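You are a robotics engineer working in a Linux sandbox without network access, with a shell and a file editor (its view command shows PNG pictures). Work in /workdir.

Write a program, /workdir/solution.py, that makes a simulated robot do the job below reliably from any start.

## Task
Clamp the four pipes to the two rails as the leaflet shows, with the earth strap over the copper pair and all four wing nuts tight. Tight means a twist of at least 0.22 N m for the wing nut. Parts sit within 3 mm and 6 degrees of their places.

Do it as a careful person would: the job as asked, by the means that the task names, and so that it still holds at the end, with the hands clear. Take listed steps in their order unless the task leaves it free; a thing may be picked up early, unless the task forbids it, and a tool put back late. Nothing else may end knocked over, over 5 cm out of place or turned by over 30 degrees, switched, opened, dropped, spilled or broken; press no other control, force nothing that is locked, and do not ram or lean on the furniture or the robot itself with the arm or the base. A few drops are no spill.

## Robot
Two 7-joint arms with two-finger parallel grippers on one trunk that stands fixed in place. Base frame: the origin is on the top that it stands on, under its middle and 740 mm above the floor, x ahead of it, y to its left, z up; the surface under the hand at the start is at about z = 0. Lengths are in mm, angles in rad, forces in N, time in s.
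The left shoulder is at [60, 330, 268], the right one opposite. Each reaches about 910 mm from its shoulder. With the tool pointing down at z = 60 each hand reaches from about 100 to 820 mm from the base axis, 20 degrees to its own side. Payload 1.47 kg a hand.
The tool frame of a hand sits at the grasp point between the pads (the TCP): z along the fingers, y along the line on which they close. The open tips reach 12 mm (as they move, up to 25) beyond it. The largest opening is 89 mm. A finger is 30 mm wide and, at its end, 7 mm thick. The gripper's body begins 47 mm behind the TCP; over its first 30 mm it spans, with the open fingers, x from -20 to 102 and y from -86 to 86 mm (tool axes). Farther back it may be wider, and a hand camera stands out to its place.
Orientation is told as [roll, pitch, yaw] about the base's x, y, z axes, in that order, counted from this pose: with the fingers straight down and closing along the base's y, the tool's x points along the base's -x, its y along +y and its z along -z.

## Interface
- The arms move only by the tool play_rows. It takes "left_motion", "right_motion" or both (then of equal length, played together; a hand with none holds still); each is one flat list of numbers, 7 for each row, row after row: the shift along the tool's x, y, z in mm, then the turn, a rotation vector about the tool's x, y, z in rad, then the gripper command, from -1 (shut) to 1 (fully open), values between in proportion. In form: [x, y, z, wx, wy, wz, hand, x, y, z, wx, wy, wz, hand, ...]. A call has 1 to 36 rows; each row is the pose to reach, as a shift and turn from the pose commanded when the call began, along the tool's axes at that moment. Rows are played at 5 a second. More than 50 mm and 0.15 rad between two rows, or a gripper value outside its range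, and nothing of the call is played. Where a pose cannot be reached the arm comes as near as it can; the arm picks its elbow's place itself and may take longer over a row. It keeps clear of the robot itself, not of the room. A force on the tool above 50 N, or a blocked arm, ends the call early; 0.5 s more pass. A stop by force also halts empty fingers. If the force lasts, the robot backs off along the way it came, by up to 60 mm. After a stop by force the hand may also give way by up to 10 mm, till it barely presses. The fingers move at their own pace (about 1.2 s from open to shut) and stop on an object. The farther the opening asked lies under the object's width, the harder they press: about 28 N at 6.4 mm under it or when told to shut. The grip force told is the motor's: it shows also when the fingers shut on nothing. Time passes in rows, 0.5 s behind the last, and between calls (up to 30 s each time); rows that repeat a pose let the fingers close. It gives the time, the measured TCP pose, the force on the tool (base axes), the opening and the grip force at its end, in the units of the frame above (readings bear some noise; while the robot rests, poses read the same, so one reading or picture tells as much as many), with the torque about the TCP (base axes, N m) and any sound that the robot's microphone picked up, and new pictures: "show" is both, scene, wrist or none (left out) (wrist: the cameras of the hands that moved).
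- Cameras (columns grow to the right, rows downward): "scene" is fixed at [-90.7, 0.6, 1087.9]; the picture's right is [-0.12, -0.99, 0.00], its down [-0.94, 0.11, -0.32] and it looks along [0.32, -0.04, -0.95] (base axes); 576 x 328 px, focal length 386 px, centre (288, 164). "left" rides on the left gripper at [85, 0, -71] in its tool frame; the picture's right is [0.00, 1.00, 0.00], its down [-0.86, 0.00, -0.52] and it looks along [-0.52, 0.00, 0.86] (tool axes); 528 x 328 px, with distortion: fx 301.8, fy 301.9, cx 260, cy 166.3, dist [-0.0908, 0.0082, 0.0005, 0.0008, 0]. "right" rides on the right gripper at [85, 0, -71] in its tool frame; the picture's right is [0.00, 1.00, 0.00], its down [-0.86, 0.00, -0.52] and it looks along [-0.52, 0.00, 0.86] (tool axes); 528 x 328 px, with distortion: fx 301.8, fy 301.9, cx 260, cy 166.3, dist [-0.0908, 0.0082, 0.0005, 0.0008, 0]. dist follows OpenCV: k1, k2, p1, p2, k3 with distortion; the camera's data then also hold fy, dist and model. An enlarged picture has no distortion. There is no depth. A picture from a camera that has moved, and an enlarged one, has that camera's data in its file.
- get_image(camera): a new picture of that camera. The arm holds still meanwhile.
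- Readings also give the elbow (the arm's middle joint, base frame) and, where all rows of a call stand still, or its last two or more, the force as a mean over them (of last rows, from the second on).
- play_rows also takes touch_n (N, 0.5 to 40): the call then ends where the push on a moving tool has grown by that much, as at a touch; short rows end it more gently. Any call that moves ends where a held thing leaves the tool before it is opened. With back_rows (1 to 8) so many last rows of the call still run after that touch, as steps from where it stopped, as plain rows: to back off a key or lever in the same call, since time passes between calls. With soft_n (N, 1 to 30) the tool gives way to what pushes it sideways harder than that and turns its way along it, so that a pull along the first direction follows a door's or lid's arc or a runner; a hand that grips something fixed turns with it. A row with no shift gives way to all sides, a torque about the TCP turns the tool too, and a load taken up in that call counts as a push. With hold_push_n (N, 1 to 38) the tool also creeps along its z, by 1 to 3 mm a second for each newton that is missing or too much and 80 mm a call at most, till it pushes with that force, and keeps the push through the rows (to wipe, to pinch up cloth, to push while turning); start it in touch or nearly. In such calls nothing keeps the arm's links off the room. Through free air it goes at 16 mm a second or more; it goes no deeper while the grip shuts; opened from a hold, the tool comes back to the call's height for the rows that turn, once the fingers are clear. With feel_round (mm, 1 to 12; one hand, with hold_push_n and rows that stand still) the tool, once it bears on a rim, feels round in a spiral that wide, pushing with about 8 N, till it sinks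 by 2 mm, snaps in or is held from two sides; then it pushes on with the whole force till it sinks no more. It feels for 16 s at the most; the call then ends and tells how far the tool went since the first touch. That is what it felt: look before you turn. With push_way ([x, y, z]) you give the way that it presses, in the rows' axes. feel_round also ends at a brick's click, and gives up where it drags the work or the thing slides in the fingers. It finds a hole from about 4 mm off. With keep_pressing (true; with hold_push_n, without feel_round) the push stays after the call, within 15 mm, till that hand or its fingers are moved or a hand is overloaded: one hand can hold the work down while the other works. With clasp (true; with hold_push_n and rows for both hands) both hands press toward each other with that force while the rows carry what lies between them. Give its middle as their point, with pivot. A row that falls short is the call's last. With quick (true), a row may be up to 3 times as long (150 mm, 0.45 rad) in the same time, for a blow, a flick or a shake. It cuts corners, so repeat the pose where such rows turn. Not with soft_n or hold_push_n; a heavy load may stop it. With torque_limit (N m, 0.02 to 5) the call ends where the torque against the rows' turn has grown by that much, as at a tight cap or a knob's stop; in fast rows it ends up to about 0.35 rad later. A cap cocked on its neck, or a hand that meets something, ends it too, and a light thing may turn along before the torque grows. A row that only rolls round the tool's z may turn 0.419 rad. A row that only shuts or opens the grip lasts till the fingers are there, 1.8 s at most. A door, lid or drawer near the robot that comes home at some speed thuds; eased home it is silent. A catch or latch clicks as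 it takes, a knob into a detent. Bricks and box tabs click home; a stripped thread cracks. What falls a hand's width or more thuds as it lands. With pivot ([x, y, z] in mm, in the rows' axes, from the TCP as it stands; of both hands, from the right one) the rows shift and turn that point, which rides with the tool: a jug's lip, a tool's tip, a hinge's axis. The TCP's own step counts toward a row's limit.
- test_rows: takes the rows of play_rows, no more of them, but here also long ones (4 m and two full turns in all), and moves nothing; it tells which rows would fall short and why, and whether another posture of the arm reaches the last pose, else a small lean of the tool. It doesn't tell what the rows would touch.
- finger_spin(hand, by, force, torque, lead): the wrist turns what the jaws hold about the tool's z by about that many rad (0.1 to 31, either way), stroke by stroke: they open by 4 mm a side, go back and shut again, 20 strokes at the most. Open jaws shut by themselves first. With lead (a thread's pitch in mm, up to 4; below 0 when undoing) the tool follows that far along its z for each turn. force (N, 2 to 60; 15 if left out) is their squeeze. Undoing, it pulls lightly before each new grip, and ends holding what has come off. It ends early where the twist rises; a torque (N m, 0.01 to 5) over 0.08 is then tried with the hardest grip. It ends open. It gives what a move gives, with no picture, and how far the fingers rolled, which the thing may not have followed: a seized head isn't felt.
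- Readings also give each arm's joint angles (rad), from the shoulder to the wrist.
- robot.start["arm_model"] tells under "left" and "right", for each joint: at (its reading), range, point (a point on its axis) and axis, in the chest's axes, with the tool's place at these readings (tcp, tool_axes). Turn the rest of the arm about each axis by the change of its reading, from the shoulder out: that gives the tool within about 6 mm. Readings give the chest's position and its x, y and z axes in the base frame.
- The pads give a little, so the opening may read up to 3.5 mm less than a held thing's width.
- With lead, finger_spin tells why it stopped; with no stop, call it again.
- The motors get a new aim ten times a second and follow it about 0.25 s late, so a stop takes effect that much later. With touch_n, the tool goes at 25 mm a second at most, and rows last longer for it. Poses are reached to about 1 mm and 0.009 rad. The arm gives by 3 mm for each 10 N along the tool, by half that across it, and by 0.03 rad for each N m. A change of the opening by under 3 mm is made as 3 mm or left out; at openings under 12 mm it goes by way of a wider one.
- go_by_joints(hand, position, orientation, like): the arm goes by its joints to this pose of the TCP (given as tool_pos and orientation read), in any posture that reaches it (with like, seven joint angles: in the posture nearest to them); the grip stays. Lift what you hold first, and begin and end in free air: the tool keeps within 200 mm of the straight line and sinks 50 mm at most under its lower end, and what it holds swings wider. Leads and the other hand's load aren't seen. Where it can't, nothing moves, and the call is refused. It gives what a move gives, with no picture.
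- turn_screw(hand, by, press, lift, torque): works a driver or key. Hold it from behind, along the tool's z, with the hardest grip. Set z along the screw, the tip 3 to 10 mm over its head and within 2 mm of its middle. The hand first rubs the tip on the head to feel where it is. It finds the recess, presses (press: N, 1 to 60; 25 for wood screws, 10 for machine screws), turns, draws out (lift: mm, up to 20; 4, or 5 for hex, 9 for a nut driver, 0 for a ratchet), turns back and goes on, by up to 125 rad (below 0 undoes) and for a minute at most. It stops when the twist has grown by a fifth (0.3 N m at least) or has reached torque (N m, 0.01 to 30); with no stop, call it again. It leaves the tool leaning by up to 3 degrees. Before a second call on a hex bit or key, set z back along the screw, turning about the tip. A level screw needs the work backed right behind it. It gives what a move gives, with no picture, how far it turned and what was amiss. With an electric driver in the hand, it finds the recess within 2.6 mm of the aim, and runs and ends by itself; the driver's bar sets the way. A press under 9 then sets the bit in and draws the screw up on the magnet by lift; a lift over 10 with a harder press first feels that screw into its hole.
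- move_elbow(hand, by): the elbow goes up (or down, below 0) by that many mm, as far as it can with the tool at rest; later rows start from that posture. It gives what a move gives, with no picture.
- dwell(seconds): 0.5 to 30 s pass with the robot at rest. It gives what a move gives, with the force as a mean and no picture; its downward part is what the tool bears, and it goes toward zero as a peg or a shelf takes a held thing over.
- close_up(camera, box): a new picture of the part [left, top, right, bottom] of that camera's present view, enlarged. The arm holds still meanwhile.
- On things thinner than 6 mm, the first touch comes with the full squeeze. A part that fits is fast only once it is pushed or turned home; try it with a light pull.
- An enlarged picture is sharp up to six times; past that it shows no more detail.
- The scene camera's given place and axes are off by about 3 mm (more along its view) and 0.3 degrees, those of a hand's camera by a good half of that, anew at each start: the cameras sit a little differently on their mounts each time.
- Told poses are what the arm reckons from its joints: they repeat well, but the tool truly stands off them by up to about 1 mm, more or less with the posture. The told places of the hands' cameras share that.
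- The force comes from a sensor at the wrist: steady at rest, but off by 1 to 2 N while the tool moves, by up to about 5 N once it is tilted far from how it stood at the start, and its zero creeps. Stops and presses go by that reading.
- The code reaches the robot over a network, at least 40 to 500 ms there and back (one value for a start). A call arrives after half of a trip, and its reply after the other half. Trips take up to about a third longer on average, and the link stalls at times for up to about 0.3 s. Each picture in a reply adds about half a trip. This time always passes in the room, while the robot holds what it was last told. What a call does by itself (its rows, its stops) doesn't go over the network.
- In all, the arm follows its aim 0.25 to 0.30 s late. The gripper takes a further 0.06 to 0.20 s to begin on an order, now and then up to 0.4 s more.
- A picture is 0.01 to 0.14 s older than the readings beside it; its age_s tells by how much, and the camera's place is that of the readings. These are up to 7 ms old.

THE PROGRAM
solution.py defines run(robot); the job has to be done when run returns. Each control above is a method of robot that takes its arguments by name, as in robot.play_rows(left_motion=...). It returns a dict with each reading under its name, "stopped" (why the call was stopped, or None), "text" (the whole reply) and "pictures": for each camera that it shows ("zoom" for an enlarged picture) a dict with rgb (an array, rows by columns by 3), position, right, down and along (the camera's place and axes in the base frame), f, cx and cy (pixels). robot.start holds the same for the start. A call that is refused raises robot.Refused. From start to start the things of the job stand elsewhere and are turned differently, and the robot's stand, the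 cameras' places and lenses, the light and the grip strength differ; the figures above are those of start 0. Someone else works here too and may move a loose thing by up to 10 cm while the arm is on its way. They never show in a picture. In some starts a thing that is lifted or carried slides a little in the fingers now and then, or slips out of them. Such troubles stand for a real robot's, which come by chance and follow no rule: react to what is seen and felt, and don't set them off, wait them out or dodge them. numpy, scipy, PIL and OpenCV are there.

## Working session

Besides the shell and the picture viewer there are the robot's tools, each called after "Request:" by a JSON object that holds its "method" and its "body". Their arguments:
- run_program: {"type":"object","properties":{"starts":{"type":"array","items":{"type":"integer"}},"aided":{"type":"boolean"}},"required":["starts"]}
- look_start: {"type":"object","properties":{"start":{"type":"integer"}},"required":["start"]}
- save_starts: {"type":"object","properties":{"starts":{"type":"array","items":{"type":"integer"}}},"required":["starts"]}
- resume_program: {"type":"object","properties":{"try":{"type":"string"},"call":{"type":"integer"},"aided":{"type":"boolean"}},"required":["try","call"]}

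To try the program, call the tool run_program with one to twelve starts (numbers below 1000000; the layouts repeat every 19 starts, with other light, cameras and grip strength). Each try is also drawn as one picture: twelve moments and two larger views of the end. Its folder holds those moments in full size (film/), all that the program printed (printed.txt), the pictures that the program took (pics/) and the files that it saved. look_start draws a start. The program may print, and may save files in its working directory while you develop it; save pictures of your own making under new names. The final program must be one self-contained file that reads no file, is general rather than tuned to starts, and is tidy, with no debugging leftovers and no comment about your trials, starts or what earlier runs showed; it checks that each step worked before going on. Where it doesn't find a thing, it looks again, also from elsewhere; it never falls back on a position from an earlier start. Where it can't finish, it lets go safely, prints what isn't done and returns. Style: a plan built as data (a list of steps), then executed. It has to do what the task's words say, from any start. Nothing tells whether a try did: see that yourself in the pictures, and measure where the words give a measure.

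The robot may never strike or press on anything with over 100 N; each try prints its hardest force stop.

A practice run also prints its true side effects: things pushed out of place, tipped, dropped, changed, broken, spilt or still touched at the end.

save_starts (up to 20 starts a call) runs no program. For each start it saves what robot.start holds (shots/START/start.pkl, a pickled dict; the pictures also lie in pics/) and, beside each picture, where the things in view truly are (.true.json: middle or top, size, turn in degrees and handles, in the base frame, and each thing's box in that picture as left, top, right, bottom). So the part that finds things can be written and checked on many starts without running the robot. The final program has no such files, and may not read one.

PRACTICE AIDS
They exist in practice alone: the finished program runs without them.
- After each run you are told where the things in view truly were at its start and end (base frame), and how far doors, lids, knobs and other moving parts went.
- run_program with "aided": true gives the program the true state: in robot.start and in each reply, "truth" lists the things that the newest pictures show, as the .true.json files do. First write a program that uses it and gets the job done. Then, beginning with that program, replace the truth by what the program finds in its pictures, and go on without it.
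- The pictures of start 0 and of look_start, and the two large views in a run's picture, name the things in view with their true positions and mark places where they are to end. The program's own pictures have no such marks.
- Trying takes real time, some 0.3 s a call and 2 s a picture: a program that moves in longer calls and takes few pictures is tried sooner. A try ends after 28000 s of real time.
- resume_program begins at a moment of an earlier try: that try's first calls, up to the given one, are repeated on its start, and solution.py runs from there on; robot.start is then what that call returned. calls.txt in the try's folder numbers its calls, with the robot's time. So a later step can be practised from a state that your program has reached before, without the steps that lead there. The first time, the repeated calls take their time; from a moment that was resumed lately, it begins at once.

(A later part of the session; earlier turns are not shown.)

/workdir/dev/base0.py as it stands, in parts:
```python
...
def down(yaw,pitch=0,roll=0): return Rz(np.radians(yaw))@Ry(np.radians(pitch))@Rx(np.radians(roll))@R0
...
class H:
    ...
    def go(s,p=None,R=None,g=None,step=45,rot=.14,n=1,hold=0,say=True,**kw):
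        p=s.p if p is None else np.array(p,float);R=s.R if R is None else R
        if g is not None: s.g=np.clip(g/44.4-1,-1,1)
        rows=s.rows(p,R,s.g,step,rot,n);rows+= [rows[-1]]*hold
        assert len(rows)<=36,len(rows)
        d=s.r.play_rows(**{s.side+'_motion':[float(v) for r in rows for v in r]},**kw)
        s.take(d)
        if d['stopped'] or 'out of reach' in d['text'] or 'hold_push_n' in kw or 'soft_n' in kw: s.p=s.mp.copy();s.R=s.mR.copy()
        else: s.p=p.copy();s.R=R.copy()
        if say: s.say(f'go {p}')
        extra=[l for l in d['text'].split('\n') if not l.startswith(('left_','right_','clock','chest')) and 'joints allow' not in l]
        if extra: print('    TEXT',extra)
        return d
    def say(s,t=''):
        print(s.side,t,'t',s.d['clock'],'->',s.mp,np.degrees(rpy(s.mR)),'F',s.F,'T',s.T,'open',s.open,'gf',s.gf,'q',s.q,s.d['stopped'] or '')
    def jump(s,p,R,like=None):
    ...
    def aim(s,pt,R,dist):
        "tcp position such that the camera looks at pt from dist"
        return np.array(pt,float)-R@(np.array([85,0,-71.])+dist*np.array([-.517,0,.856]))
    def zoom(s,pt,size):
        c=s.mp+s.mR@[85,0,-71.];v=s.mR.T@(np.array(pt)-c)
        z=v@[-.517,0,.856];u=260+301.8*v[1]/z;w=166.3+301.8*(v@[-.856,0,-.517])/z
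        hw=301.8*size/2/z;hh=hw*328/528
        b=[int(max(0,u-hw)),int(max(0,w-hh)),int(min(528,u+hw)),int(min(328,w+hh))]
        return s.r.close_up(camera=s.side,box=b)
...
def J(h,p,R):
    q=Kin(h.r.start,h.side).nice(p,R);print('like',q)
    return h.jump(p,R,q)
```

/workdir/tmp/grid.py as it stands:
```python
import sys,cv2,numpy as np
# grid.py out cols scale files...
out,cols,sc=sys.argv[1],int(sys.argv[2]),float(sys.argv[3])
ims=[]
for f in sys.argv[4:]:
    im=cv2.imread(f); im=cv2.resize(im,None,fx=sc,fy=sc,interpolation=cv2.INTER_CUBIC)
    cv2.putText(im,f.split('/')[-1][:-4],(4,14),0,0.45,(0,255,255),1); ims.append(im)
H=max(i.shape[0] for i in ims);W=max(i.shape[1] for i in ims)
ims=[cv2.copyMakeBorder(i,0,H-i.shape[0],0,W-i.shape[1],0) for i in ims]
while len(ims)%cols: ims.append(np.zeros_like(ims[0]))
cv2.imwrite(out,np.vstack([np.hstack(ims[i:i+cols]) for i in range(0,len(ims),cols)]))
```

View /workdir/tmp/g.png

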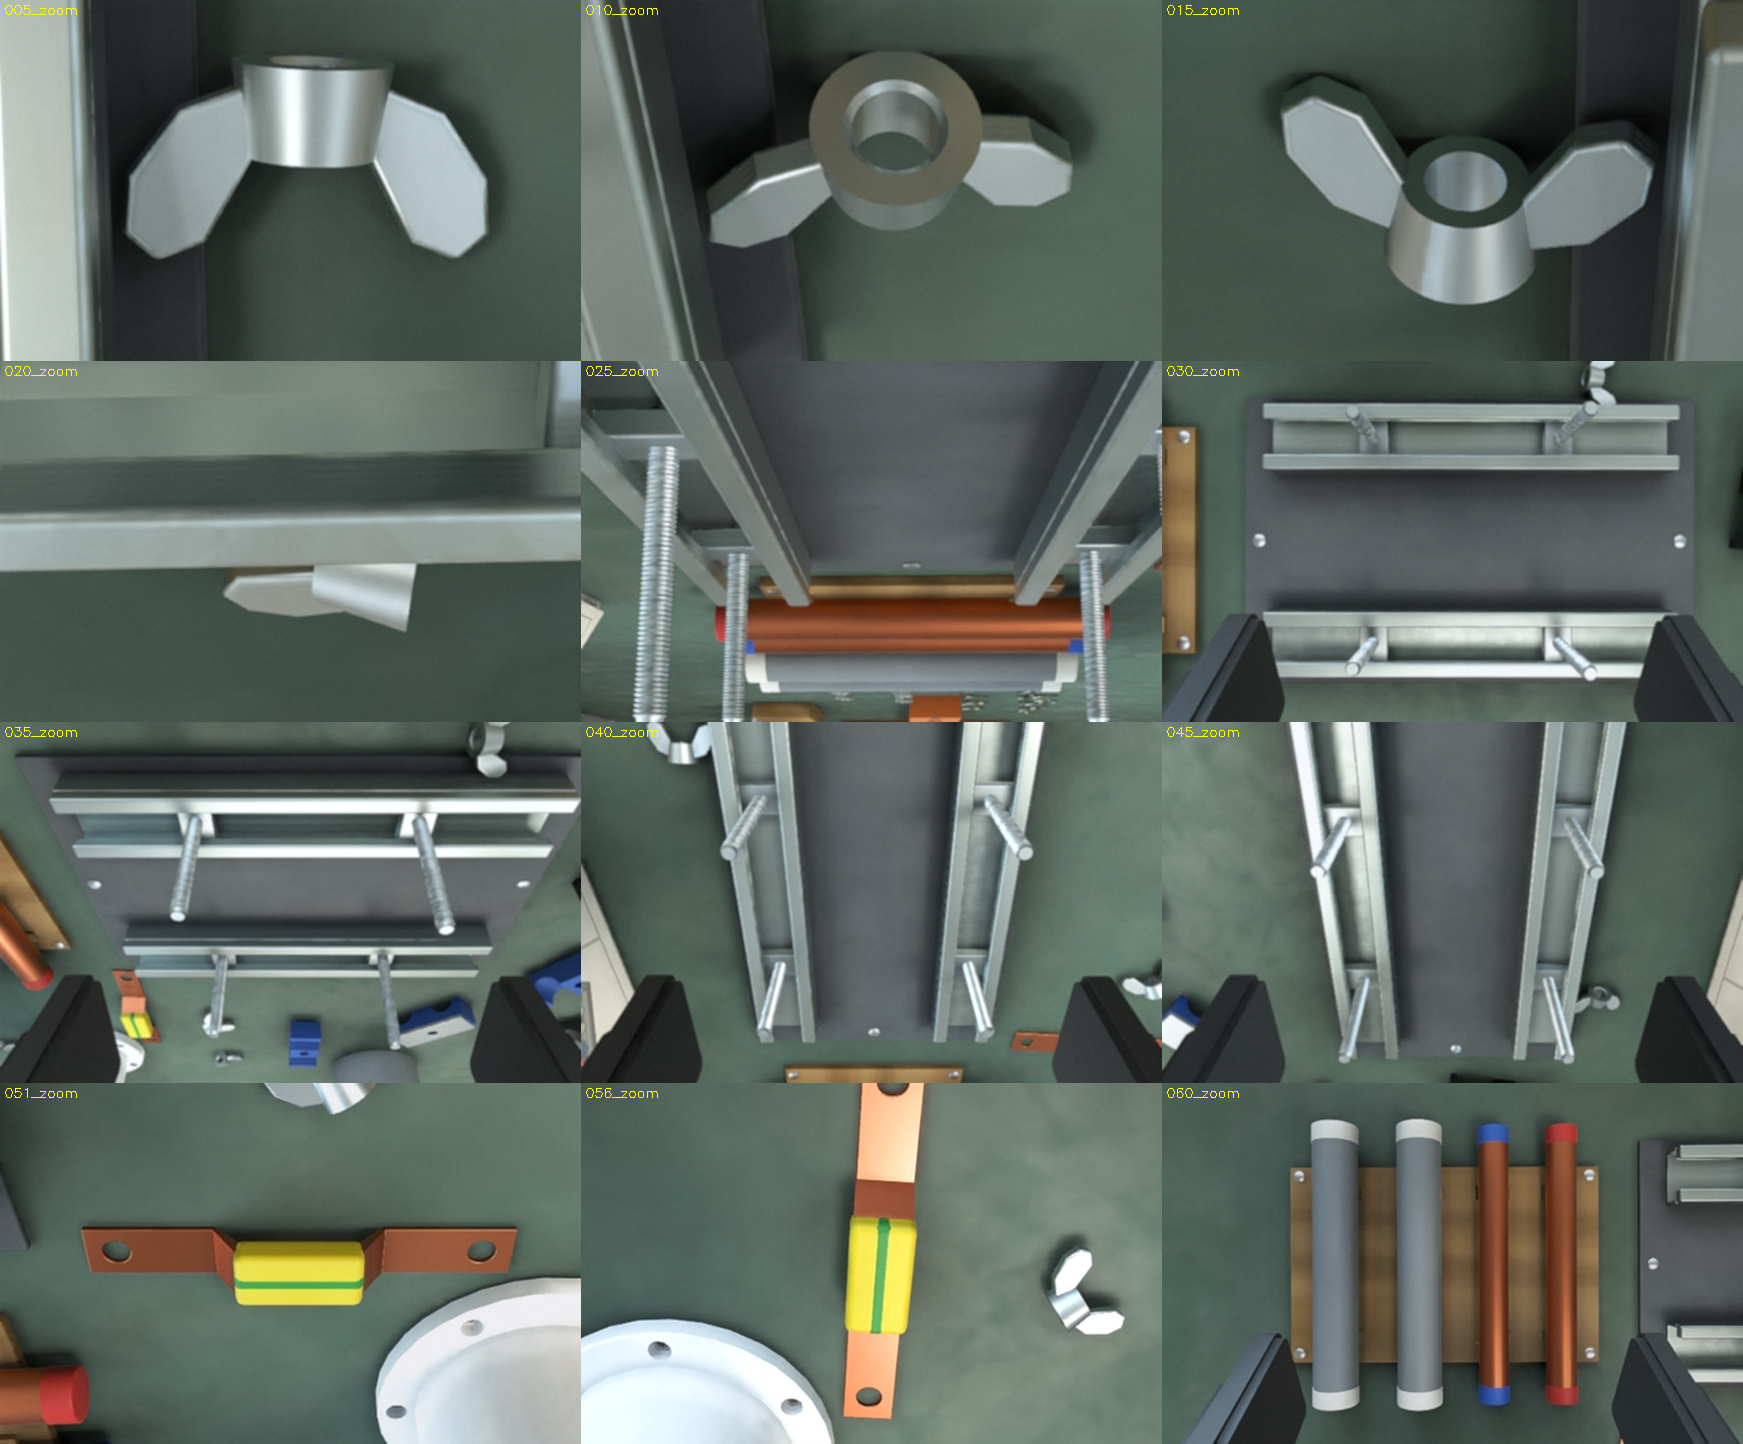

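View /workdir/tmp/g2.png

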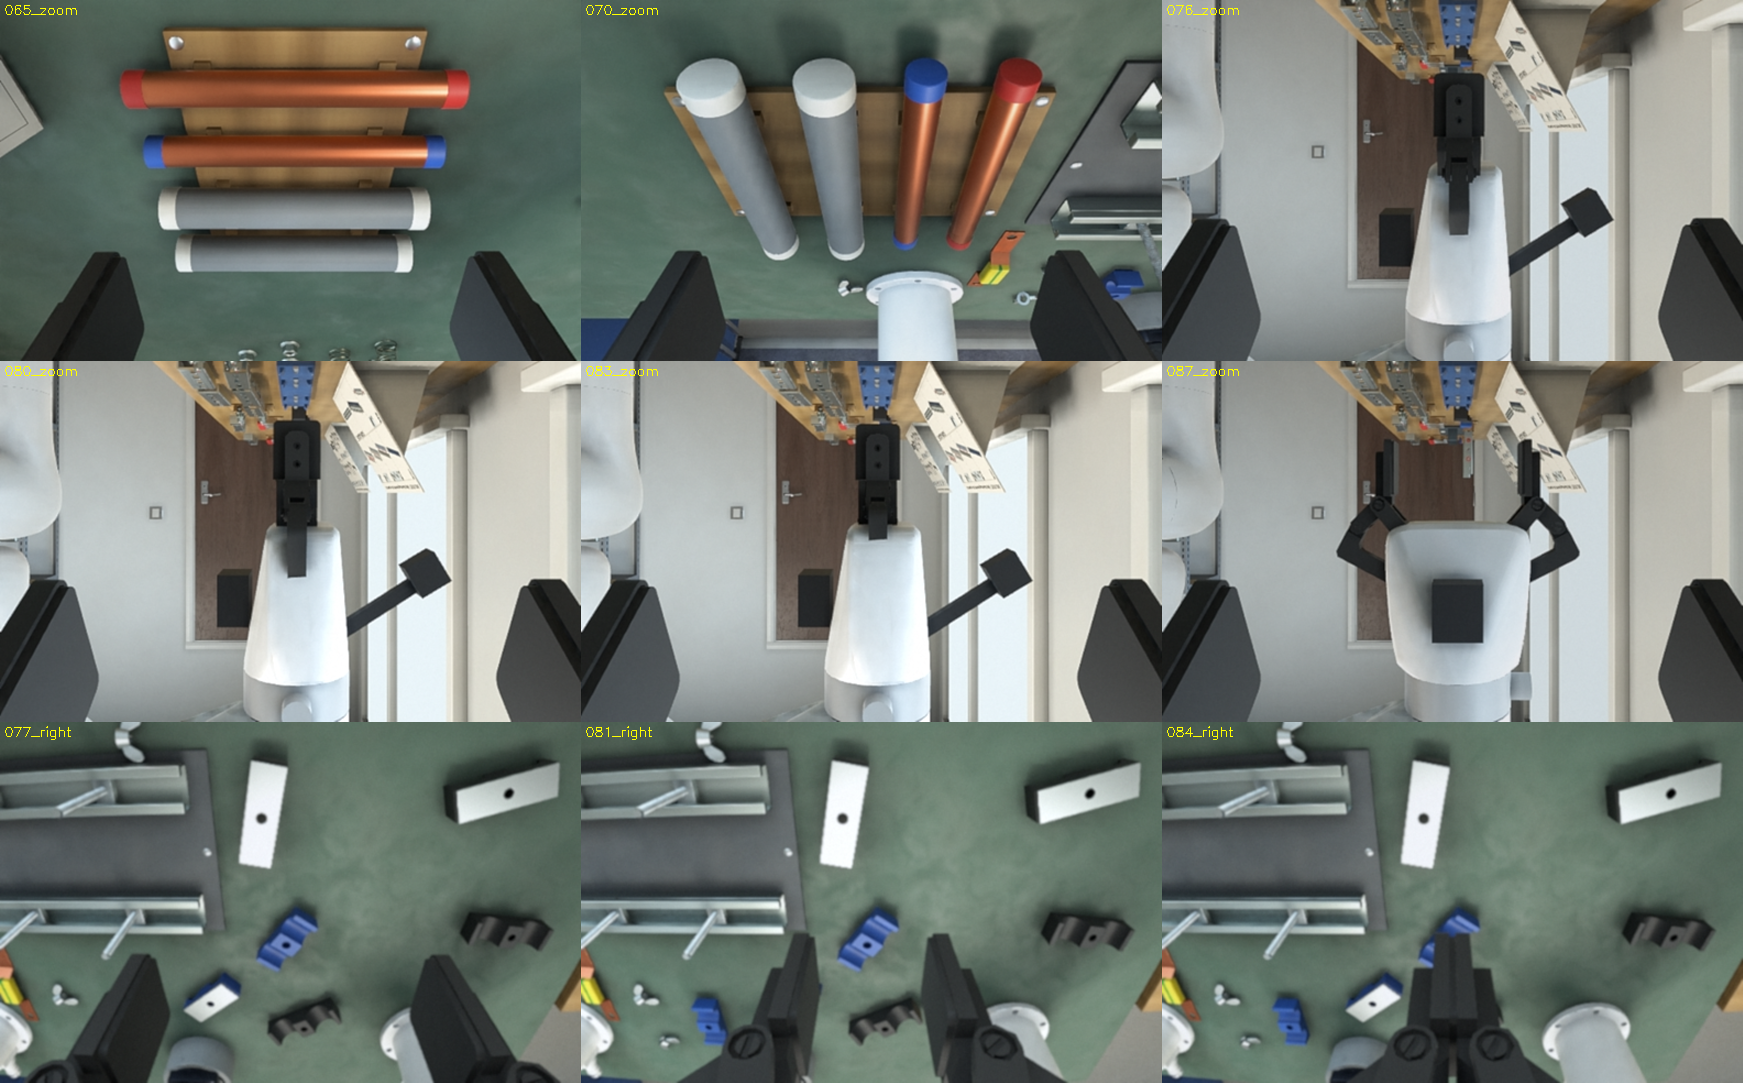

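```bash
cd /workdir; cat > tmp/geo.py <<'E'
import json,numpy as np,cv2
np.set_printoptions(precision=2,suppress=True,linewidth=200)
def load(f):
    c=json.load(open(f+'.json'));c={k:(np.array(v) if isinstance(v,list) else v) for k,v in c.items()}
    c['rgb']=cv2.imread(f+'.png')[:,:,::-1];return c
def ray(c,u,v):
    x,y=(u-c['cx'])/c['f'],(v-c['cy'])/c.get('fy',c['f'])
    if 'dist' in c:
        x,y=cv2.undistortPoints(np.array([[[x,y]]],float),np.eye(3),c['dist'])[0,0]
    d=c['along']+x*c['right']+y*c['down'];return c['position'],d/np.linalg.norm(d)
def onz(c,u,v,z):
    o,d=ray(c,u,v);return o+d*(z-o[2])/d[2]
def tri(rs):
    A=sum(np.eye(3)-np.outer(d,d) for o,d in rs);b=sum((np.eye(3)-np.outer(d,d))@o for o,d in rs)
    p=np.linalg.solve(A,b);return p,np.array([np.linalg.norm(np.cross(p-o,d)) for o,d in rs])
E
cat > tmp/t1.py <<'E'
from geo import *
names=[5,10,15,20,25,30,35,40,45,51,56,60]
C={n:load(f'../runs/005_start5/pics/{n:03d}_zoom') for n in names}
def px(n,u,v):
    i=names.index(n);return (u-581*(i%3))/1.1,(v-361*(i//3))/1.1
def R(n,u,v): return ray(C[n],*px(n,u,v))
def Z(n,u,v,z): return onz(C[n],*px(n,u,v),z)
print('far left',tri([R(30,1353,412),R(35,178,914),R(40,764,1032),R(45,1596,872)]))
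print('far right',tri([R(30,1590,409),R(35,446,927),R(40,728,853),R(45,1568,1058)]))
print('near left',tri([R(30,1351,668),R(35,218,1032),R(40,987,1032),R(45,1317,872)]))
print('near right',tri([R(30,1591,673),R(35,395,1045),R(40,1025,852),R(45,1345,1058)]))
print('screw l',tri([R(30,1259,540),R(35,95,885),R(40,874,1031)]))
print('screw r',tri([R(30,1680,541),R(35,523,884),R(45,1455,1049)]))
print('rail corners',tri([R(30,1264,403),R(35,51,799)]),tri([R(30,1264,469),R(35,74,856)]),tri([R(30,1679,469),R(35,551,856)]))
for z in (24,): print([Z(30,*p,z) for p in [(1264,403),(1264,418),(1264,454),(1264,469),(1679,469),(1679,404),(1266,612),(1400,677)]])
print('plate',[Z(30,*p,3) for p in [(1246,400),(1694,400),(1244,600),(1694,600)]],Z(35,18,757,3))
print('strap holes',Z(51,117,1251,2),Z(51,481,1251,2),[Z(51,*p,2) for p in [(82,1228),(516,1228),(91,1272),(509,1272),(102,1251),(132,1251),(213,1230),(384,1230)]])
print('sleeve',[Z(56,*p,19) for p in [(850,1218),(915,1218),(846,1331),(908,1333)]],Z(56,868,1396,2),Z(56,856,1396,2),Z(56,881,1396,2))
print('nut',[Z(5,*p,z) for p,z in [((233,63),8.5),((394,66),8.5),((250,160),6),((376,160),6),((128,200),3),((128,235),3),((160,258),3),((203,240),3),((180,115),5),((240,92),5),((487,180),3),((487,235),3),((455,257),3),((412,240),3),((443,113),5),((388,92),5)]])
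print('rack',[Z(60,*p,6) for p in [(1290,1167),(1598,1166),(1291,1361),(1598,1361)]])
print('pipes',[Z(60,*p,z) for p,z in [((1312,1130),22),((1359,1130),22),((1313,1260),22),((1358,1260),22),((1335,1120),38),((1335,1138),38),((1335,1388),38),((1335,1410),38),((1546,1133),17),((1578,1133),17),((1549,1260),17),((1577,1260),17),((1562,1123),28),((1562,1141),28),((1562,1386),28),((1562,1404),28)]])
print({k:v for k,v in C[5].items() if k!='rgb'})
D={n:load(f'../runs/004_start5/pics/{n:03d}_zoom') for n in [6,10,13,17,22,24]}
def Q(n,u,v,z):
    i=[6,10,13,17,22,24].index(n);return onz(D[n],u-528*(i%3),v-328*(i//3),z)
for n,z,pts in [(6,22,[(111,106),(134,105),(229,103),(311,102),(406,100),(430,99),(115,230),(431,224),(251,166),(291,166)]),(22,27,[(602,438),(627,438),(765,436),(847,435),(982,433),(1004,433),(604,564),(1001,555),(786,499),(827,499)]),(13,26,[(1131,103),(1520,98),(1136,228),(1521,224),(1304,163),(1345,163)])]:
    P=np.array([Q(n,*p,z) for p in pts]);c=(P[-1]+P[-2])/2;ax=P[5 if n!=13 else 1]-P[0];ax/=np.linalg.norm(ax)
    print(n,c,np.degrees(np.arctan2(ax[1],ax[0])),(P-c)@ax,(P-c)@np.cross([0,0,1],ax))
E
cd tmp; python3 t1.py
```

```text
far left (array([406.29, 151.9 ,  77.22]), array([1.49, 0.92, 2.27, 1.52]))
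far right (array([406.42,  33.54,  84.94]), array([1.04, 0.51, 1.88, 1.31]))
near left (array([275.42, 151.54,  76.29]), array([1.95, 2.46, 2.02, 0.75]))
near right (array([275.57,  32.93,  84.87]), array([1.31, 0.21, 2.07, 1.36]))
screw l (array([340.8 , 228.78,   2.97]), array([2.11, 0.51, 1.76]))
screw r (array([341.65, -50.32,   3.44]), array([0.87, 0.52, 0.94]))
rail corners (array([427.54, 216.99,  24.06]), array([0.88, 0.88])) (array([387.21, 219.21,  22.42]), array([0.57, 0.57])) (array([387.29, -41.37,  23.53]), array([0.6, 0.6]))
[array([427.83, 217.94,  24.  ]), array([418.51, 217.95,  24.  ]), array([396.15, 217.97,  24.  ]), array([386.83, 217.98,  24.  ]), array([387.04, -40.49,  24.  ]), array([427.54, -40.42,  24.  ]), array([297.87, 216.82,  24.  ]), array([257.32, 133.45,  24.  ])]
plate [array([435.94, 238.23,   3.  ]), array([436.33, -60.51,   3.  ]), array([302.75, 239.69,   3.  ]), array([302.72, -60.75,   3.  ])] [436.81 235.28   3.  ]
strap holes [212.6  243.99   2.  ] [ 82.52 252.52   2.  ] [array([222.59, 232.8 ,   2.  ]), array([ 71.25, 242.74,   2.  ]), array([224.26, 253.3 ,   2.  ]), array([ 71.42, 263.31,   2.  ]), array([217.97, 243.63,   2.  ]), array([207.24, 244.34,   2.  ]), array([176.98, 236.69,   2.  ]), array([117.22, 240.61,   2.  ])]
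sleeve [array([174.1 , 255.08,  19.  ]), array([174.07, 233.9 ,  19.  ]), array([128.78, 257.25,  19.  ]), array([127.88, 235.2 ,  19.  ])] [ 84.25 249.74   2.  ] [ 84.25 254.57   2.  ] [ 84.24 244.51   2.  ]
nut [array([441.29,  17.44,   8.5 ]), array([458.  ,  16.53,   8.5 ]), array([442.63,   7.33,   6.  ]), array([455.89,   6.86,   6.  ]), array([429.38,   3.55,   3.  ]), array([429.24,  -0.19,   3.  ]), array([432.57,  -2.76,   3.  ]), array([437.23,  -1.01,   3.  ]), array([435.38,  12.36,   5.  ]), array([441.81,  14.56,   5.  ]), array([467.79,   4.31,   3.  ]), array([467.58,  -1.56,   3.  ]), array([464.08,  -3.79,   3.  ]), array([459.55,  -1.81,   3.  ]), array([463.19,  11.58,   5.  ]), array([457.45,  14.  ,   5.  ])]
rack [array([415.73, 506.49,   6.  ]), array([416.34, 269.87,   6.  ]), array([266.49, 505.92,   6.  ]), array([266.55, 269.75,   6.  ])]
pipes [array([438.94, 483.93,  22.  ]), array([438.91, 449.63,  22.  ]), array([344.11, 483.31,  22.  ]), array([344.1 , 450.44,  22.  ]), array([440.62, 462.43,  38.  ]), array([428.2 , 462.44,  38.  ]), array([255.47, 462.62,  38.  ]), array([240.24, 462.64,  38.  ]), array([438.19, 312.21,  17.  ]), array([438.17, 288.51,  17.  ]), array([344.11, 309.94,  17.  ]), array([344.1 , 289.19,  17.  ]), array([441.83, 303.22,  28.  ]), array([428.99, 303.21,  28.  ]), array([253.91, 303.12,  28.  ]), array([241.03, 303.11,  28.  ])]
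{'position': array([447.6,   5.6, 206.7]), 'right': array([ 1.  , -0.04, -0.  ]), 'down': array([-0.04, -1.  ,  0.01]), 'along': array([-0.  , -0.01, -1.  ]), 'f': 1733.3, 'cx': 269.8, 'cy': 168.6, 'age_s': 0.033}
6 [ 240.83 -128.42   22.  ] -35.51103806429994 [-37.32 -31.88  -9.45   9.88  32.26  37.91 -37.8   37.78  -4.75   4.75] [ 15.03  15.15  15.13  14.94  14.92  15.03 -14.57 -14.73   0.1   -0.1 ]
22 [ 252.77 -382.08   27.  ] -96.75749439172185 [-47.64 -41.91  -9.86   9.54  42.08  47.46 -47.72  47.52  -4.89   4.89] [ 15.11  15.04  15.1   15.1   15.17  15.11 -14.55 -14.58   0.09  -0.09]
13 [ 383.12 -105.61   26.  ] -10.155297631912351 [-45.45  45.48 -45.38  45.78  -4.82   4.82] [ 14.52  14.52 -15.04 -14.64   0.05  -0.05]
```

```bash
cd /workdir/tmp; cat > t2.py <<'E'
from geo import *
from scipy.optimize import least_squares
from scipy.spatial.transform import Rotation as Rot
names=[5,10,15,20,25,30,35,40,45,51,56,60]
C={n:load(f'../runs/005_start5/pics/{n:03d}_zoom') for n in names}
def px(n,u,v):
    i=names.index(n);return (u-581*(i%3))/1.1,(v-361*(i//3))/1.1
obs=[[(30,1353,412),(35,178,914),(40,764,1032),(45,1596,872)],[(30,1590,409),(35,446,927),(40,728,853),(45,1568,1058)],[(30,1351,668),(35,218,1032),(40,987,1032),(45,1317,872)],[(30,1591,673),(35,395,1045),(40,1025,852),(45,1345,1058)],[(30,1259,540),(35,95,885),(40,874,1031)],[(30,1680,541),(35,523,884),(45,1455,1049)]]
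P0=np.array([tri([ray(C[n],*px(n,u,v)) for n,u,v in o])[0] for o in obs])
def res(x):
    P=x[7:].reshape(-1,3);r=[]
    for p,o in zip(P,obs):
        for n,u,v in o:
            c=C[n];B=np.array([c['right'],c['down'],c['along']]).T
            q=Rot.from_rotvec(x[3:6]/1000).as_matrix().T@(B.T@(p-c['position'])-x[:3])
            r+=list(np.array([c['cx'],c['cy']])+c['f']*(1+x[6]/100)*q[:2]/q[2]-px(n,u,v))
    return np.r_[r,x[:3]/1.5*.4,x[3:6]/3*.4,x[6]/.5*.4]
s=least_squares(res,np.r_[np.zeros(7),P0.ravel()]);print(s.x[:7],s.x[7:].reshape(-1,3),s.fun)
for n in (30,35,40,45): print({k:v for k,v in C[n].items() if k!='rgb'})
E
python3 t2.py; python3 - <<'E'
import pickle
for s in range(19):
    d=pickle.load(open(f'/workdir/shots/{s}/start.pkl','rb'))
    print(s,[(d['pictures'][c]['f'],d['pictures'][c]['cx'],d['pictures'][c]['cy'],list(d['pictures'][c]['dist'][:2])) for c in ('left','right')], d['arm_model']['left']['point'][0], d['chest position'])
E
```

```text
[-0.28  1.02  0.14 -2.76 -3.94  2.51 -0.86] [[406.1  152.38  79.63]
 [405.59  33.99  87.23]
 [275.28 152.84  79.48]
 [274.9   34.    87.67]
 [341.03 230.83   5.09]
 [339.82 -49.74   5.8 ]] [ 0.25  0.01 -0.17  0.29 -0.58 -0.16 -0.3  -0.29  0.25 -0.66  0.11  0.38 -0.08 -0.01 -0.63 -0.81  2.11  0.54 -2.53  1.41 -0.19 -0.64  0.52 -0.64 -0.31  0.37  0.67 -0.01 -0.45  0.07 -0.27 -0.02  1.05
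  0.23 -0.68 -0.17  0.12  0.62  0.47  0.12  0.01  0.4   0.47 -0.85 -0.07  0.27  0.04 -0.37 -0.53  0.34 -0.69]
{'position': array([341.7, 101. , 319.2]), 'right': array([ 0., -1.,  0.]), 'down': array([-1., -0.,  0.]), 'along': array([-0., -0., -1.]), 'f': 430.8, 'cx': 265.2, 'cy': 165.5, 'age_s': 0.028}
{'position': array([573.6, 100.9, 206.6]), 'right': array([-0., -1.,  0.]), 'down': array([-0.63,  0.  ,  0.78]), 'along': array([-0.78,  0.  , -0.63]), 'f': 430.9, 'cx': 263.6, 'cy': 165.5, 'age_s': 0.024}
{'position': array([341.6, -55.1, 276.3]), 'right': array([-1.,  0.,  0.]), 'down': array([0.  , 0.86, 0.52]), 'along': array([-0.  ,  0.52, -0.86]), 'f': 431.9, 'cx': 264.4, 'cy': 165.5, 'age_s': 0.043}
{'position': array([340.6, 255.6, 276.3]), 'right': array([1., 0., 0.]), 'down': array([ 0.  , -0.86,  0.52]), 'along': array([ 0.  , -0.52, -0.86]), 'f': 431.7, 'cx': 266.0, 'cy': 165.5, 'age_s': 0.049}
0 [(301.8, 260.0, 166.3, [np.float64(-0.0908), np.float64(0.0082)]), (301.8, 260.0, 166.3, [np.float64(-0.0908), np.float64(0.0082)])] [60.0, 330.0, 0.0] [0.1, 0.0, 267.9]
1 [(301.8, 260.0, 166.3, [np.float64(-0.0908), np.float64(0.0082)]), (301.8, 260.0, 166.3, [np.float64(-0.0908), np.float64(0.0082)])] [60.0, 330.0, 0.0] [-0.0, -0.1, 268.0]
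2 [(301.8, 260.0, 166.3, [np.float64(-0.0908), np.float64(0.0082)]), (301.8, 260.0, 166.3, [np.float64(-0.0908), np.float64(0.0082)])] [60.0, 330.0, 0.0] [-0.1, 0.0, 268.0]
3 [(301.8, 260.0, 166.3, [np.float64(-0.0908), np.float64(0.0082)]), (301.8, 260.0, 166.3, [np.float64(-0.0908), np.float64(0.0082)])] [60.0, 330.0, 0.0] [-0.2, -0.0, 267.9]
4 [(301.8, 260.0, 166.3, [np.float64(-0.0908), np.float64(0.0082)]), (301.8, 260.0, 166.3, [np.float64(-0.0908), np.float64(0.0082)])] [60.0, 330.0, 0.0] [0.0, -0.2, 268.1]
5 [(301.8, 260.0, 166.3, [np.float64(-0.0908), np.float64(0.0082)]), (301.8, 260.0, 166.3, [np.float64(-0.0908), np.float64(0.0082)])] [60.0, 330.0, 0.0] [-0.1, -0.0, 268.0]
6 [(301.8, 260.0, 166.3, [np.float64(-0.0908), np.float64(0.0082)]), (301.8, 260.0, 166.3, [np.float64(-0.0908), np.float64(0.0082)])] [60.0, 330.0, 0.0] [0.0, -0.0, 268.2]
7 [(301.8, 260.0, 166.3, [np.float64(-0.0908), np.float64(0.0082)]), (301.8, 260.0, 166.3, [np.float64(-0.0908), np.float64(0.0082)])] [60.0, 330.0, 0.0] [0.2, -0.1, 268.0]
8 [(301.8, 260.0, 166.3, [np.float64(-0.0908), np.float64(0.0082)]), (301.8, 260.0, 166.3, [np.float64(-0.0908), np.float64(0.0082)])] [60.0, 330.0, 0.0] [-0.0, -0.0, 267.9]
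9 [(301.8, 260.0, 166.3, [np.float64(-0.0908), np.float64(0.0082)]), (301.8, 260.0, 166.3, [np.float64(-0.0908), np.float64(0.0082)])] [60.0, 330.0, 0.0] [-0.1, 0.2, 268.0]
10 [(301.8, 260.0, 166.3, [np.float64(-0.0908), np.float64(0.0082)]), (301.8, 260.0, 166.3, [np.float64(-0.0908), np.float64(0.0082)])] [60.0, 330.0, 0.0] [-0.1, 0.0, 268.1]
11 [(301.8, 260.0, 166.3, [np.float64(-0.0908), np.float64(0.0082)]), (301.8, 260.0, 166.3, [np.float64(-0.0908), np.float64(0.0082)])] [60.0, 330.0, 0.0] [-0.1, 0.0, 268.3]
12 [(301.8, 260.0, 166.3, [np.float64(-0.0908), np.float64(0.0082)]), (301.8, 260.0, 166.3, [np.float64(-0.0908), np.float64(0.0082)])] [60.0, 330.0, 0.0] [-0.1, -0.2, 268.1]
13 [(301.8, 260.0, 166.3, [np.float64(-0.0908), np.float64(0.0082)]), (301.8, 260.0, 166.3, [np.float64(-0.0908), np.float64(0.0082)])] [60.0, 330.0, 0.0] [0.1, -0.0, 268.2]
14 [(301.8, 260.0, 166.3, [np.float64(-0.0908), np.float64(0.0082)]), (301.8, 260.0, 166.3, [np.float64(-0.0908), np.float64(0.0082)])] [60.0, 330.0, 0.0] [0.1, -0.0, 268.0]
15 [(301.8, 260.0, 166.3, [np.float64(-0.0908), np.float64(0.0082)]), (301.8, 260.0, 166.3, [np.float64(-0.0908), np.float64(0.0082)])] [60.0, 330.0, 0.0] [-0.1, -0.1, 268.0]
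16 [(301.8, 260.0, 166.3, [np.float64(-0.0908), np.float64(0.0082)]), (301.8, 260.0, 166.3, [np.float64(-0.0908), np.float64(0.0082)])] [60.0, 330.0, 0.0] [-0.1, 0.0, 267.9]
17 [(301.8, 260.0, 166.3, [np.float64(-0.0908), np.float64(0.0082)]), (301.8, 260.0, 166.3, [np.float64(-0.0908), np.float64(0.0082)])] [60.0, 330.0, 0.0] [-0.1, -0.1, 268.1]
18 [(301.8, 260.0, 166.3, [np.float64(-0.0908), np.float64(0.0082)]), (301.8, 260.0, 166.3, [np.float64(-0.0908), np.float64(0.0082)])] [60.0, 330.0, 0.0] [-0.1, 0.0, 268.1]
```

```bash
cd /workdir; cat > dev/e3.py <<'E'
def tipz(w): return 12+np.sqrt(55**2-(w/2-8.93)**2)-42.04
def run(robot):
    L=H(robot,'left');R=H(robot,'right')
    J(L,[400,450,300],down(180))
    J(R,[400,-220,150],down(180))
    for g in [89,40,0]:
        R.go([400,-220,32],g=g,hold=5,say=False)
        R.go([400,-220,0],touch_n=3,step=2)
        robot.dwell(seconds=.5)
    R.go([400,-220,100],g=50)
    # small saddle
    J(R,[238,-129,150],down(-36+180))
    R.go([238,-129,24.6+10],g=50,hold=2)
    R.go(g=0,hold=1)
    R.go([238,-129,150])
    R.zoom(R.mp+R.mR@[0,0,25],130)
    J(R,[275.3,152.8,150],down(90))
    R.go([275.3,152.8,150],down(90),hold=2)
    R.zoom(R.mp+R.mR@[0,0,45],160)
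    for dx,dy in [(0,0),(1,0),(2,0),(3,0),(-1,0),(-2,0),(-3,0),(0,1),(0,2),(0,3),(0,-1),(0,-2),(0,-3)]:
        print('offset',dx,dy)
        R.go([275.3+dx,152.8+dy,121],down(90),hold=2)
        R.go([275.3+dx,152.8+dy,100],down(90),touch_n=4,step=2)
        R.go([275.3+dx,152.8+dy,121],down(90),say=False)
    R.go([275.3,152.8,121],down(90),hold=2)
    R.go([275.3,152.8,50],down(90),touch_n=5,step=5)
    R.go(g=50,hold=1)
    R.go(R.p+[0,0,100])
    R.zoom([275,152,40],160)
E
cat dev/base0.py dev/e3.py > solution.py
```

```text
(no output)
```

Request:
{"method": "run_program", "body": {"starts": [5]}}

```text
start 5: the program ran to its end; ended at 101 s after 64 calls; force stops 0; side effects: none; picture: runs/006_start5/film.png
truly, at the start (base frame, mm): small clamp saddle middle [94.0, 88.0, 11.0], turned 179.0 degrees; small clamp top middle [143.0, -33.0, 11.0], turned -49.0 degrees; hot copper pipe middle [340.0, 303.0, 17.0], turned -90.0 degrees; small clamp saddle middle [238.0, -129.0, 11.0], turned -36.0 degrees; small clamp top middle [614.0, -203.0, 11.0], turned -65.0 degrees; cold copper pipe middle [340.0, 353.0, 17.0], turned -90.0 degrees; large clamp saddle middle [103.0, -153.0, 14.0], turned -60.0 degrees; large clamp top middle [380.0, -107.0, 13.0], turned 170.0 degrees; waste pipe middle [340.0, 408.0, 22.0], turned -90.0 degrees; large clamp saddle middle [251.0, -381.0, 14.0], turned -97.0 degrees; large clamp top middle [407.0, -324.0, 13.0], turned 108.0 degrees; waste pipe middle [340.0, 469.0, 22.0], turned -90.0 degrees; earth strap middle [150.0, 248.0, 10.0], turned -4.0 degrees; wing nut middle [35.0, 176.0, 7.0], turned -54.0 degrees; wing nut middle [135.0, 175.0, 7.0], turned 30.0 degrees; wing nut middle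 [447.0, 4.0, 7.0], turned -2.0 degrees
truly, at the end (base frame, mm): small clamp saddle middle [94.0, 88.0, 11.0], turned 179.0 degrees; small clamp top middle [143.0, -33.0, 11.0], turned -49.0 degrees; hot copper pipe middle [340.0, 303.0, 17.0], turned -90.0 degrees; small clamp saddle middle [275.0, 151.0, 32.0], turned -90.0 degrees; small clamp top middle [614.0, -203.0, 11.0], turned -65.0 degrees; cold copper pipe middle [340.0, 353.0, 17.0], turned -90.0 degrees; large clamp saddle middle [103.0, -153.0, 14.0], turned -60.0 degrees; large clamp top middle [380.0, -107.0, 13.0], turned 170.0 degrees; waste pipe middle [340.0, 408.0, 22.0], turned -90.0 degrees; large clamp saddle middle [251.0, -381.0, 14.0], turned -97.0 degrees; large clamp top middle [407.0, -323.0, 13.0], turned 108.0 degrees; waste pipe middle [340.0, 469.0, 22.0], turned -90.0 degrees; earth strap middle [150.0, 248.0, 10.0], turned -4.0 degrees; wing nut middle [35.0, 176.0, 7.0], turned -54.0 degrees; wing nut middle [135.0, 175.0, 7.0], turned 30.0 degrees; wing nut middle [447.0, 4.0, 7.0], turned -2.0 degrees
6 151.5 121.2] [ 0.17 -0.17 89.78] F [-0.2  0.2 -0.2] T [-0.01 -0.04  0.  ] open 30.0 gf 27.9 q [ 1.13  0.31  0.02  1.96 -0.    0.86  2.73] 
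right go [275.3 151.8 100. ] t 81.6 -> [275.  151.7  99.9] [ 0.17 -0.17 89.78] F [-0.3  0.2  0. ] T [-0.01 -0.05  0.  ] open 30.0 gf 28.1 q [ 1.13  0.35  0.02  1.98 -0.    0.81  2.73] 
offset 0 -2
right go [275.3 150.8 121. ] t 83.7 -> [275.1 150.1 121. ] [ 0.17 -0.17 89.78] F [-0.4  0.1 -0.4] T [ 0.   -0.06  0.01] open 30.0 gf 28.0 q [ 1.13  0.31  0.02  1.97 -0.    0.86  2.72] 
right go [275.3 150.8 100. ] t 86.5 -> [275.2 151.3 100.6] [ 0.17 -0.4  89.78] F [-0.2  3.2  0.7] T [ 0.04 -0.06  0.01] open 30.0 gf 28.0 q [ 1.13  0.34  0.02  1.99 -0.    0.81  2.72] 
offset 0 -3
right go [275.3 149.8 121. ] t 90.2 -> [275.2 149.4 121.3] [ 0.17 -0.17 89.78] F [-0.2  0.1 -0.2] T [ 0.   -0.02  0.  ] open 30.0 gf 27.6 q [ 1.12  0.3   0.02  1.97 -0.    0.86  2.72] 
right go [275.3 149.8 100. ] t 92.2 -> [275.4 150.1 112. ] [ 0.17 -0.17 89.78] F [-0.1  0.2  0.5] T [ 0.01 -0.03  0.  ] open 30.0 gf 28.5 q [ 1.12  0.32  0.02  1.98 -0.    0.84  2.72] stopped in row 7 (right hand): the force on the tool changed by as much as was asked; the commanded pose now lies on the row's line, as far along as the tool got
    TEXT ["stopped in row 7 (right hand): the force on the tool changed by as much as was asked; the commanded pose now lies on the row's line, as far along as the tool got"]
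right go [275.3 152.8 121. ] t 94.4 -> [275.1 152.2 121.2] [-0.23 -0.11 90.3 ] F [-0.2  0.2 -0.3] T [-0.01 -0.03  0.02] open 30.0 gf 27.9 q [ 1.13  0.31  0.02  1.96 -0.01  0.86  2.73] 
right go [275.3 152.8  50. ] t 98.1 -> [274.7 152.   56.4] [-0.23  0.   90.3 ] F [0.  0.  0.9] T [-0.03 -0.01  0.02] open 30.0 gf 28.0 q [ 1.13  0.43  0.02  2.   -0.02  0.71  2.73] stopped in row 15 (right hand): the force on the tool changed by as much as was asked; the commanded pose now lies on the row's line, as far along as the tool got
    TEXT ["stopped in row 15 (right hand): the force on the tool changed by as much as was asked; the commanded pose now lies on the row's line, as far along as the tool got"]
right go [274.7 152.   56.4] t 99.5 -> [274.7 152.   56.3] [-0.23  0.   90.3 ] F [-0.1  0.   0.2] T [ 0.01 -0.02  0.01] open 49.7 gf 0.1 q [ 1.13  0.43  0.02  2.   -0.02  0.71  2.73] 
right go [274.7 152.  156.4] t 100.8 -> [275.  152.  156.6] [-0.23 -0.11 90.3 ] F [-0.2  0.  -0.2] T [ 0.01 -0.02  0.01] open 49.7 gf 0.0 q [ 1.13  0.26  0.03  1.92 -0.01  0.95  2.73]
```

```bash
cd /workdir; D=$(ls -d runs/* | tail -1); cut -c1-260 $D/printed.txt | sed 's/ q \[[^]]*\]//' | head -42; python3 tmp/grid.py tmp/g.png 3 1 $D/pics/*zoom*.png
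```

```text
like [-0.34 -0.4   0.    2.23  0.    1.32 -0.34]
left jump t 3.2 -> [400.5 450.2 300.4] [  0.29   0.23 179.85] F [0. 0. 0.] T [-0.01  0.    0.  ] open 88.8 gf 0.0 
like [ 0.31 -0.27  0.    2.56 -0.    0.85  0.31]
right jump t 7.1 -> [ 400.  -220.   149.9] [ -0.17   0.11 179.91] F [-0.2  0.1  0.3] T [-0.01 -0.02  0.01] open 88.8 gf 0.1 
right go [ 400. -220.    0.] t 10.5 -> [ 399.8 -220.7   30.7] [  0.11   0.   179.91] F [-0.3  0.4  0.6] T [-0.04 -0.02 -0.01] open 88.8 gf 0.0 stopped in row 3 (right hand): the force on the tool changed by as much
    TEXT ["stopped in row 3 (right hand): the force on the tool changed by as much as was asked; the commanded pose now lies on the row's line, as far along as the tool got"]
right go [ 400. -220.    0.] t 15.2 -> [ 399.9 -219.5   24.5] [  0.11   0.11 179.91] F [-0.2  0.2  0.5] T [-0.04 -0.05  0.  ] open 40.0 gf 0.0 stopped in row 6 (right hand): the force on the tool changed by as much
    TEXT ["stopped in row 6 (right hand): the force on the tool changed by as much as was asked; the commanded pose now lies on the row's line, as far along as the tool got"]
right go [ 400. -220.    0.] t 19.8 -> [ 400.1 -219.5   24.5] [  0.11   0.11 179.91] F [-0.2  0.1  0.5] T [ 0.01 -0.05  0.01] open 0.0 gf 21.7 stopped in row 6 (right hand): the force on the tool changed by as much
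    TEXT ["stopped in row 6 (right hand): the force on the tool changed by as much as was asked; the commanded pose now lies on the row's line, as far along as the tool got"]
right go [ 400. -220.  100.] t 22.0 -> [ 399.8 -221.6   99.7] [  0.    -0.11 179.91] F [0.1 0.2 0.2] T [-0.02  0.01  0.01] open 49.7 gf 0.5 
like [ 0.85 -0.63  0.    2.83 -0.    0.94  1.47]
right jump t 24.1 -> [ 237.7 -128.8  149.7] [  0.23   0.11 143.98] F [0.1 0.2 0.1] T [-0.01  0.    0.01] open 49.1 gf 0.1 
right go [ 238.  -129.    34.6] t 25.7 -> [ 238.1 -129.    35.3] [  0.     0.   143.98] F [-0.3 -0.1  0.2] T [ 0.02 -0.05  0.01] open 49.1 gf 0.0 
right go [ 238.  -129.    34.6] t 27.4 -> [ 238.1 -129.    35.3] [  0.     0.   143.98] F [-0.2 -0.1  0.1] T [ 0.02 -0.03  0.  ] open 30.0 gf 28.5 
right go [ 238. -129.  150.] t 28.6 -> [ 238.  -129.5  150.1] [  0.11   0.   143.98] F [-0.1  0.3 -0.4] T [-0.03 -0.01  0.01] open 30.0 gf 27.9 
like [ 1.15  0.28  0.    1.93 -0.    0.94  2.72]
right jump t 31.0 -> [275.2 153.  150.4] [ 0.23 -0.17 90.18] F [-0.2  0.3 -0.2] T [-0.03 -0.02  0.  ] open 30.0 gf 27.8 
right go [275.3 152.8 150. ] t 32.3 -> [275.3 152.8 149.3] [-0.29  0.29 89.78] F [-0.1 -0.1 -0.1] T [ 0.02 -0.01  0.01] open 30.0 gf 27.8 
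offset 0 0
right go [275.3 152.8 121. ] t 33.6 -> [275.8 151.9 120.3] [-0.29  0.29 89.78] F [ 0.   0.1 -0.2] T [-0.02  0.    0.01] open 30.0 gf 27.7 
right go [275.3 152.8 100. ] t 36.5 -> [275.7 151.9  99. ] [-0.29  0.29 89.78] F [0.  0.2 0. ] T [0. 0. 0.] open 30.0 gf 28.2 
offset 1 0
right go [276.3 152.8 121. ] t 38.5 -> [276.3 152.5 121.1] [-0.29  0.29 89.78] F [-0.1  0.1 -0.4] T [ 0.   -0.02  0.  ] open 30.0 gf 27.5 
right go [276.3 152.8 100. ] t 41.4 -> [276.1 152.7  99.9] [-0.11  0.29 89.78] F [-2.8  0.3  0.8] T [0.   0.07 0.  ] open 30.0 gf 27.6 
offset 2 0
right go [277.3 152.8 121. ] t 43.4 -> [277.7 152.6 120.8] [-0.29  0.29 89.78] F [-0.5  0.2 -0.3] T [-0.03 -0.07  0.01] open 30.0 gf 28.2 
right go [277.3 152.8 100. ] t 45.3 -> [277.6 152.4 112.2] [-0.29  0.29 89.78] F [0.1 0.3 0.8] T [0.01 0.   0.02] open 30.0 gf 27.9 stopped in row 6 (right hand): the force on the tool changed by as much as was ask
    TEXT ["stopped in row 6 (right hand): the force on the tool changed by as much as was asked; the commanded pose now lies on the row's line, as far along as the tool got"]
offset 3 0
right go [278.3 152.8 121. ] t 47.5 -> [278.4 152.6 121.2] [ 0.23 -0.23 89.78] F [-0.5  0.2 -0.3] T [-0.01 -0.07  0.01] open 30.0 gf 28.0 
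right go [278.3 152.8 100. ] t 49.4 -> [278.4 153.  112.3] [ 0.23 -0.23 89.78] F [-0.1  0.2  0.5] T [-0.01 -0.02  0.02] open 30.0 gf 28.0 stopped in row 7 (right hand): the force on the tool changed by as much as was aske
    TEXT ["stopped in row 7 (right hand): the force on the tool changed by as much as was asked; the commanded pose now lies on the row's line, as far along as the tool got"]
offset -1 0
right go [274.3 152.8 121. ] t 51.5 -> [273.6 152.6 120.7] [-0.29  0.23 90.3 ] F [ 0.   0.  -0.1] T [ 0.01 -0.01  0.01] open 30.0 gf 28.1 
right go [274.3 152.8 100. ] t 54.4 -> [273.8 153.   99.7] [-0.29  0.23 90.3 ] F [-0.3  0.2 -0.1] T [-0.01 -0.03  0.01] open 30.0 gf 28.1 
offset -2 0
right go [273.3 152.8 121. ] t 56.5 -> [272.8 152.8 120.7] [-0.29  0.23 90.3 ] F [-0.3  0.1 -0.1] T [ 0.   -0.05  0.01] open 30.0 gf 28.0 
right go [273.3 152.8 100. ] t 59.3 -> [273.8 153.1 100.2] [-0.4   0.11 90.18] F [2.4 0.4 0.7] T [-0.03 -0.11  0.  ] open 30.0 gf 27.8 
offset -3 0
right go [272.3 152.8 121. ] t 61.5 -> [272.  152.7 120.9] [-0.29  0.23 90.3 ] F [-0.4  0.3 -0.2] T [-0.03 -0.07  0.01] open 30.0 gf 27.9 
right go [272.3 152.8 100. ] t 63.6 -> [272.2 153.1 112.3] [-0.29  0.23 90.3 ] F [-0.1  0.1  0.3] T [-0.04 -0.04  0.01] open 30.0 gf 27.5 stopped in row 7 (right hand): the force on the tool changed by as much as w
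```

View /workdir/tmp/g.png

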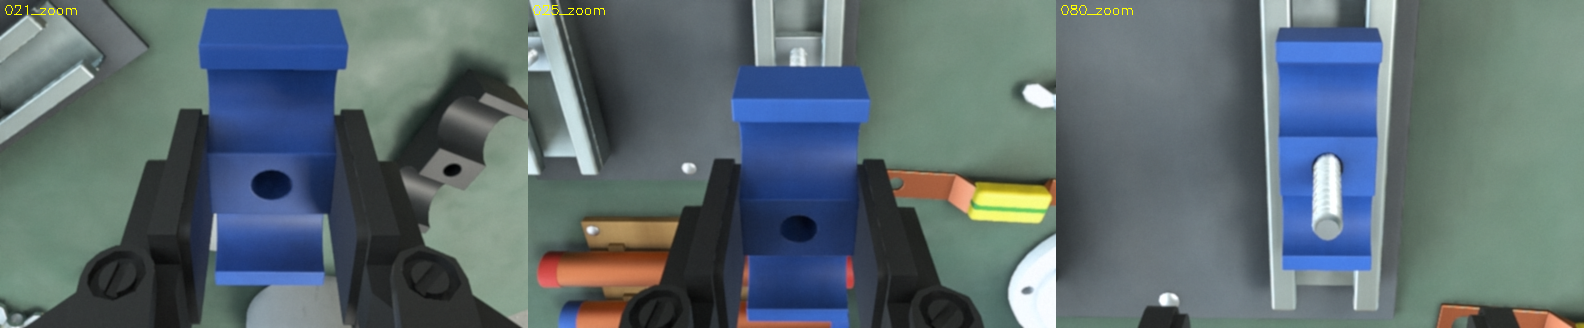

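```bash
cd /workdir; sed -i "s/if extra: print('    TEXT',extra)/if extra and extra[0]!=d['stopped']: print('    TEXT',extra)/; s/,'q',s.q,d\['stopped'\] or '')/)/; s/'q',s.q,s.d\['stopped'\] or '')/(s.d['stopped'] or '')[:90])/; s/;print('like',q)//" dev/base0.py; cat > dev/e4.py <<'E'
def nuts(d): return [t for t in d['truth'] if t['name']=='wing nut'] if isinstance(d['truth'],list) else [t for t in d['truth']['things'] if t['name']=='wing nut']
def run(robot):
    L=H(robot,'left');R=H(robot,'right')
    J(L,[400,450,300],down(180))
    S=np.array([275,152,0.])
    for (x,y,yaw,zt,zs) in [(238,-129,144,10,21),(143,-33,131,11,43)]:
        J(R,[x,y,170],down(yaw))
        R.go([x,y,24.6+zt],g=50,hold=2)
        R.go(g=0,hold=1)
        R.go([x,y,150])
        R.zoom(R.mp+R.mR@[0,0,25],130)
        J(R,S+[0,0,150],down(90))
        R.go(S+[0,0,121],down(90),hold=2)
        R.go(S+[0,0,50],down(90),touch_n=5,step=5)
        R.go(g=50,hold=1)
        R.go(R.p+[0,0,100])
    a=np.array([np.cos(np.radians(-60)),np.sin(np.radians(-60)),0]);n=np.array([135,175,0.])
    p=n+a*11
    J(R,p+[0,0,170],down(120))
    R.go(p+[0,0,24.5+1],g=55,hold=2)
    R.go(g=0,hold=1)
    R.go(p+[0,0,150])
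    R.zoom(R.mp+R.mR@[0,0,25],70)
    # stand it
    T=np.array([330,-180,0.]);Rm=down(270,72)
    print(Rm)
    J(R,T+[0,0,170],Rm)
    R.zoom(R.mp+R.mR@[0,0,25],70)
    R.go(T+[0,0,45],Rm)
    R.go(T+[0,0,10],Rm,touch_n=3,step=2)
    R.zoom(R.mp+R.mR@[0,0,25],70)
    R.go(g=55,hold=2)
    d=R.zoom(R.mp+R.mR@[0,0,25],70);print(nuts(d))
    R.go(R.p+[0,0,150])
    Rm=down(180,31);J(R,R.aim(T+[0,-20,10],Rm,220),Rm)
    d=R.zoom(T+[0,-20,10],80);print(nuts(d))
    d=robot.get_image(camera='right');print(nuts(d))
E
cat dev/base0.py dev/e4.py > solution.py; cat > tmp/last.sh <<'E'
#!/bin/bash
# last.sh [n lines] [cols]
cd /workdir; D=$(ls -d runs/* | tail -1); echo $D; tail -${1:-40} $D/printed.txt | cut -c1-${3:-240}; ls $D/pics/*zoom*.png >/dev/null 2>&1 && python3 tmp/grid.py tmp/g.png ${2:-4} 0.75 $D/pics/*zoom*.png
E
chmod +x tmp/last.sh
```

```text
(no output)
```

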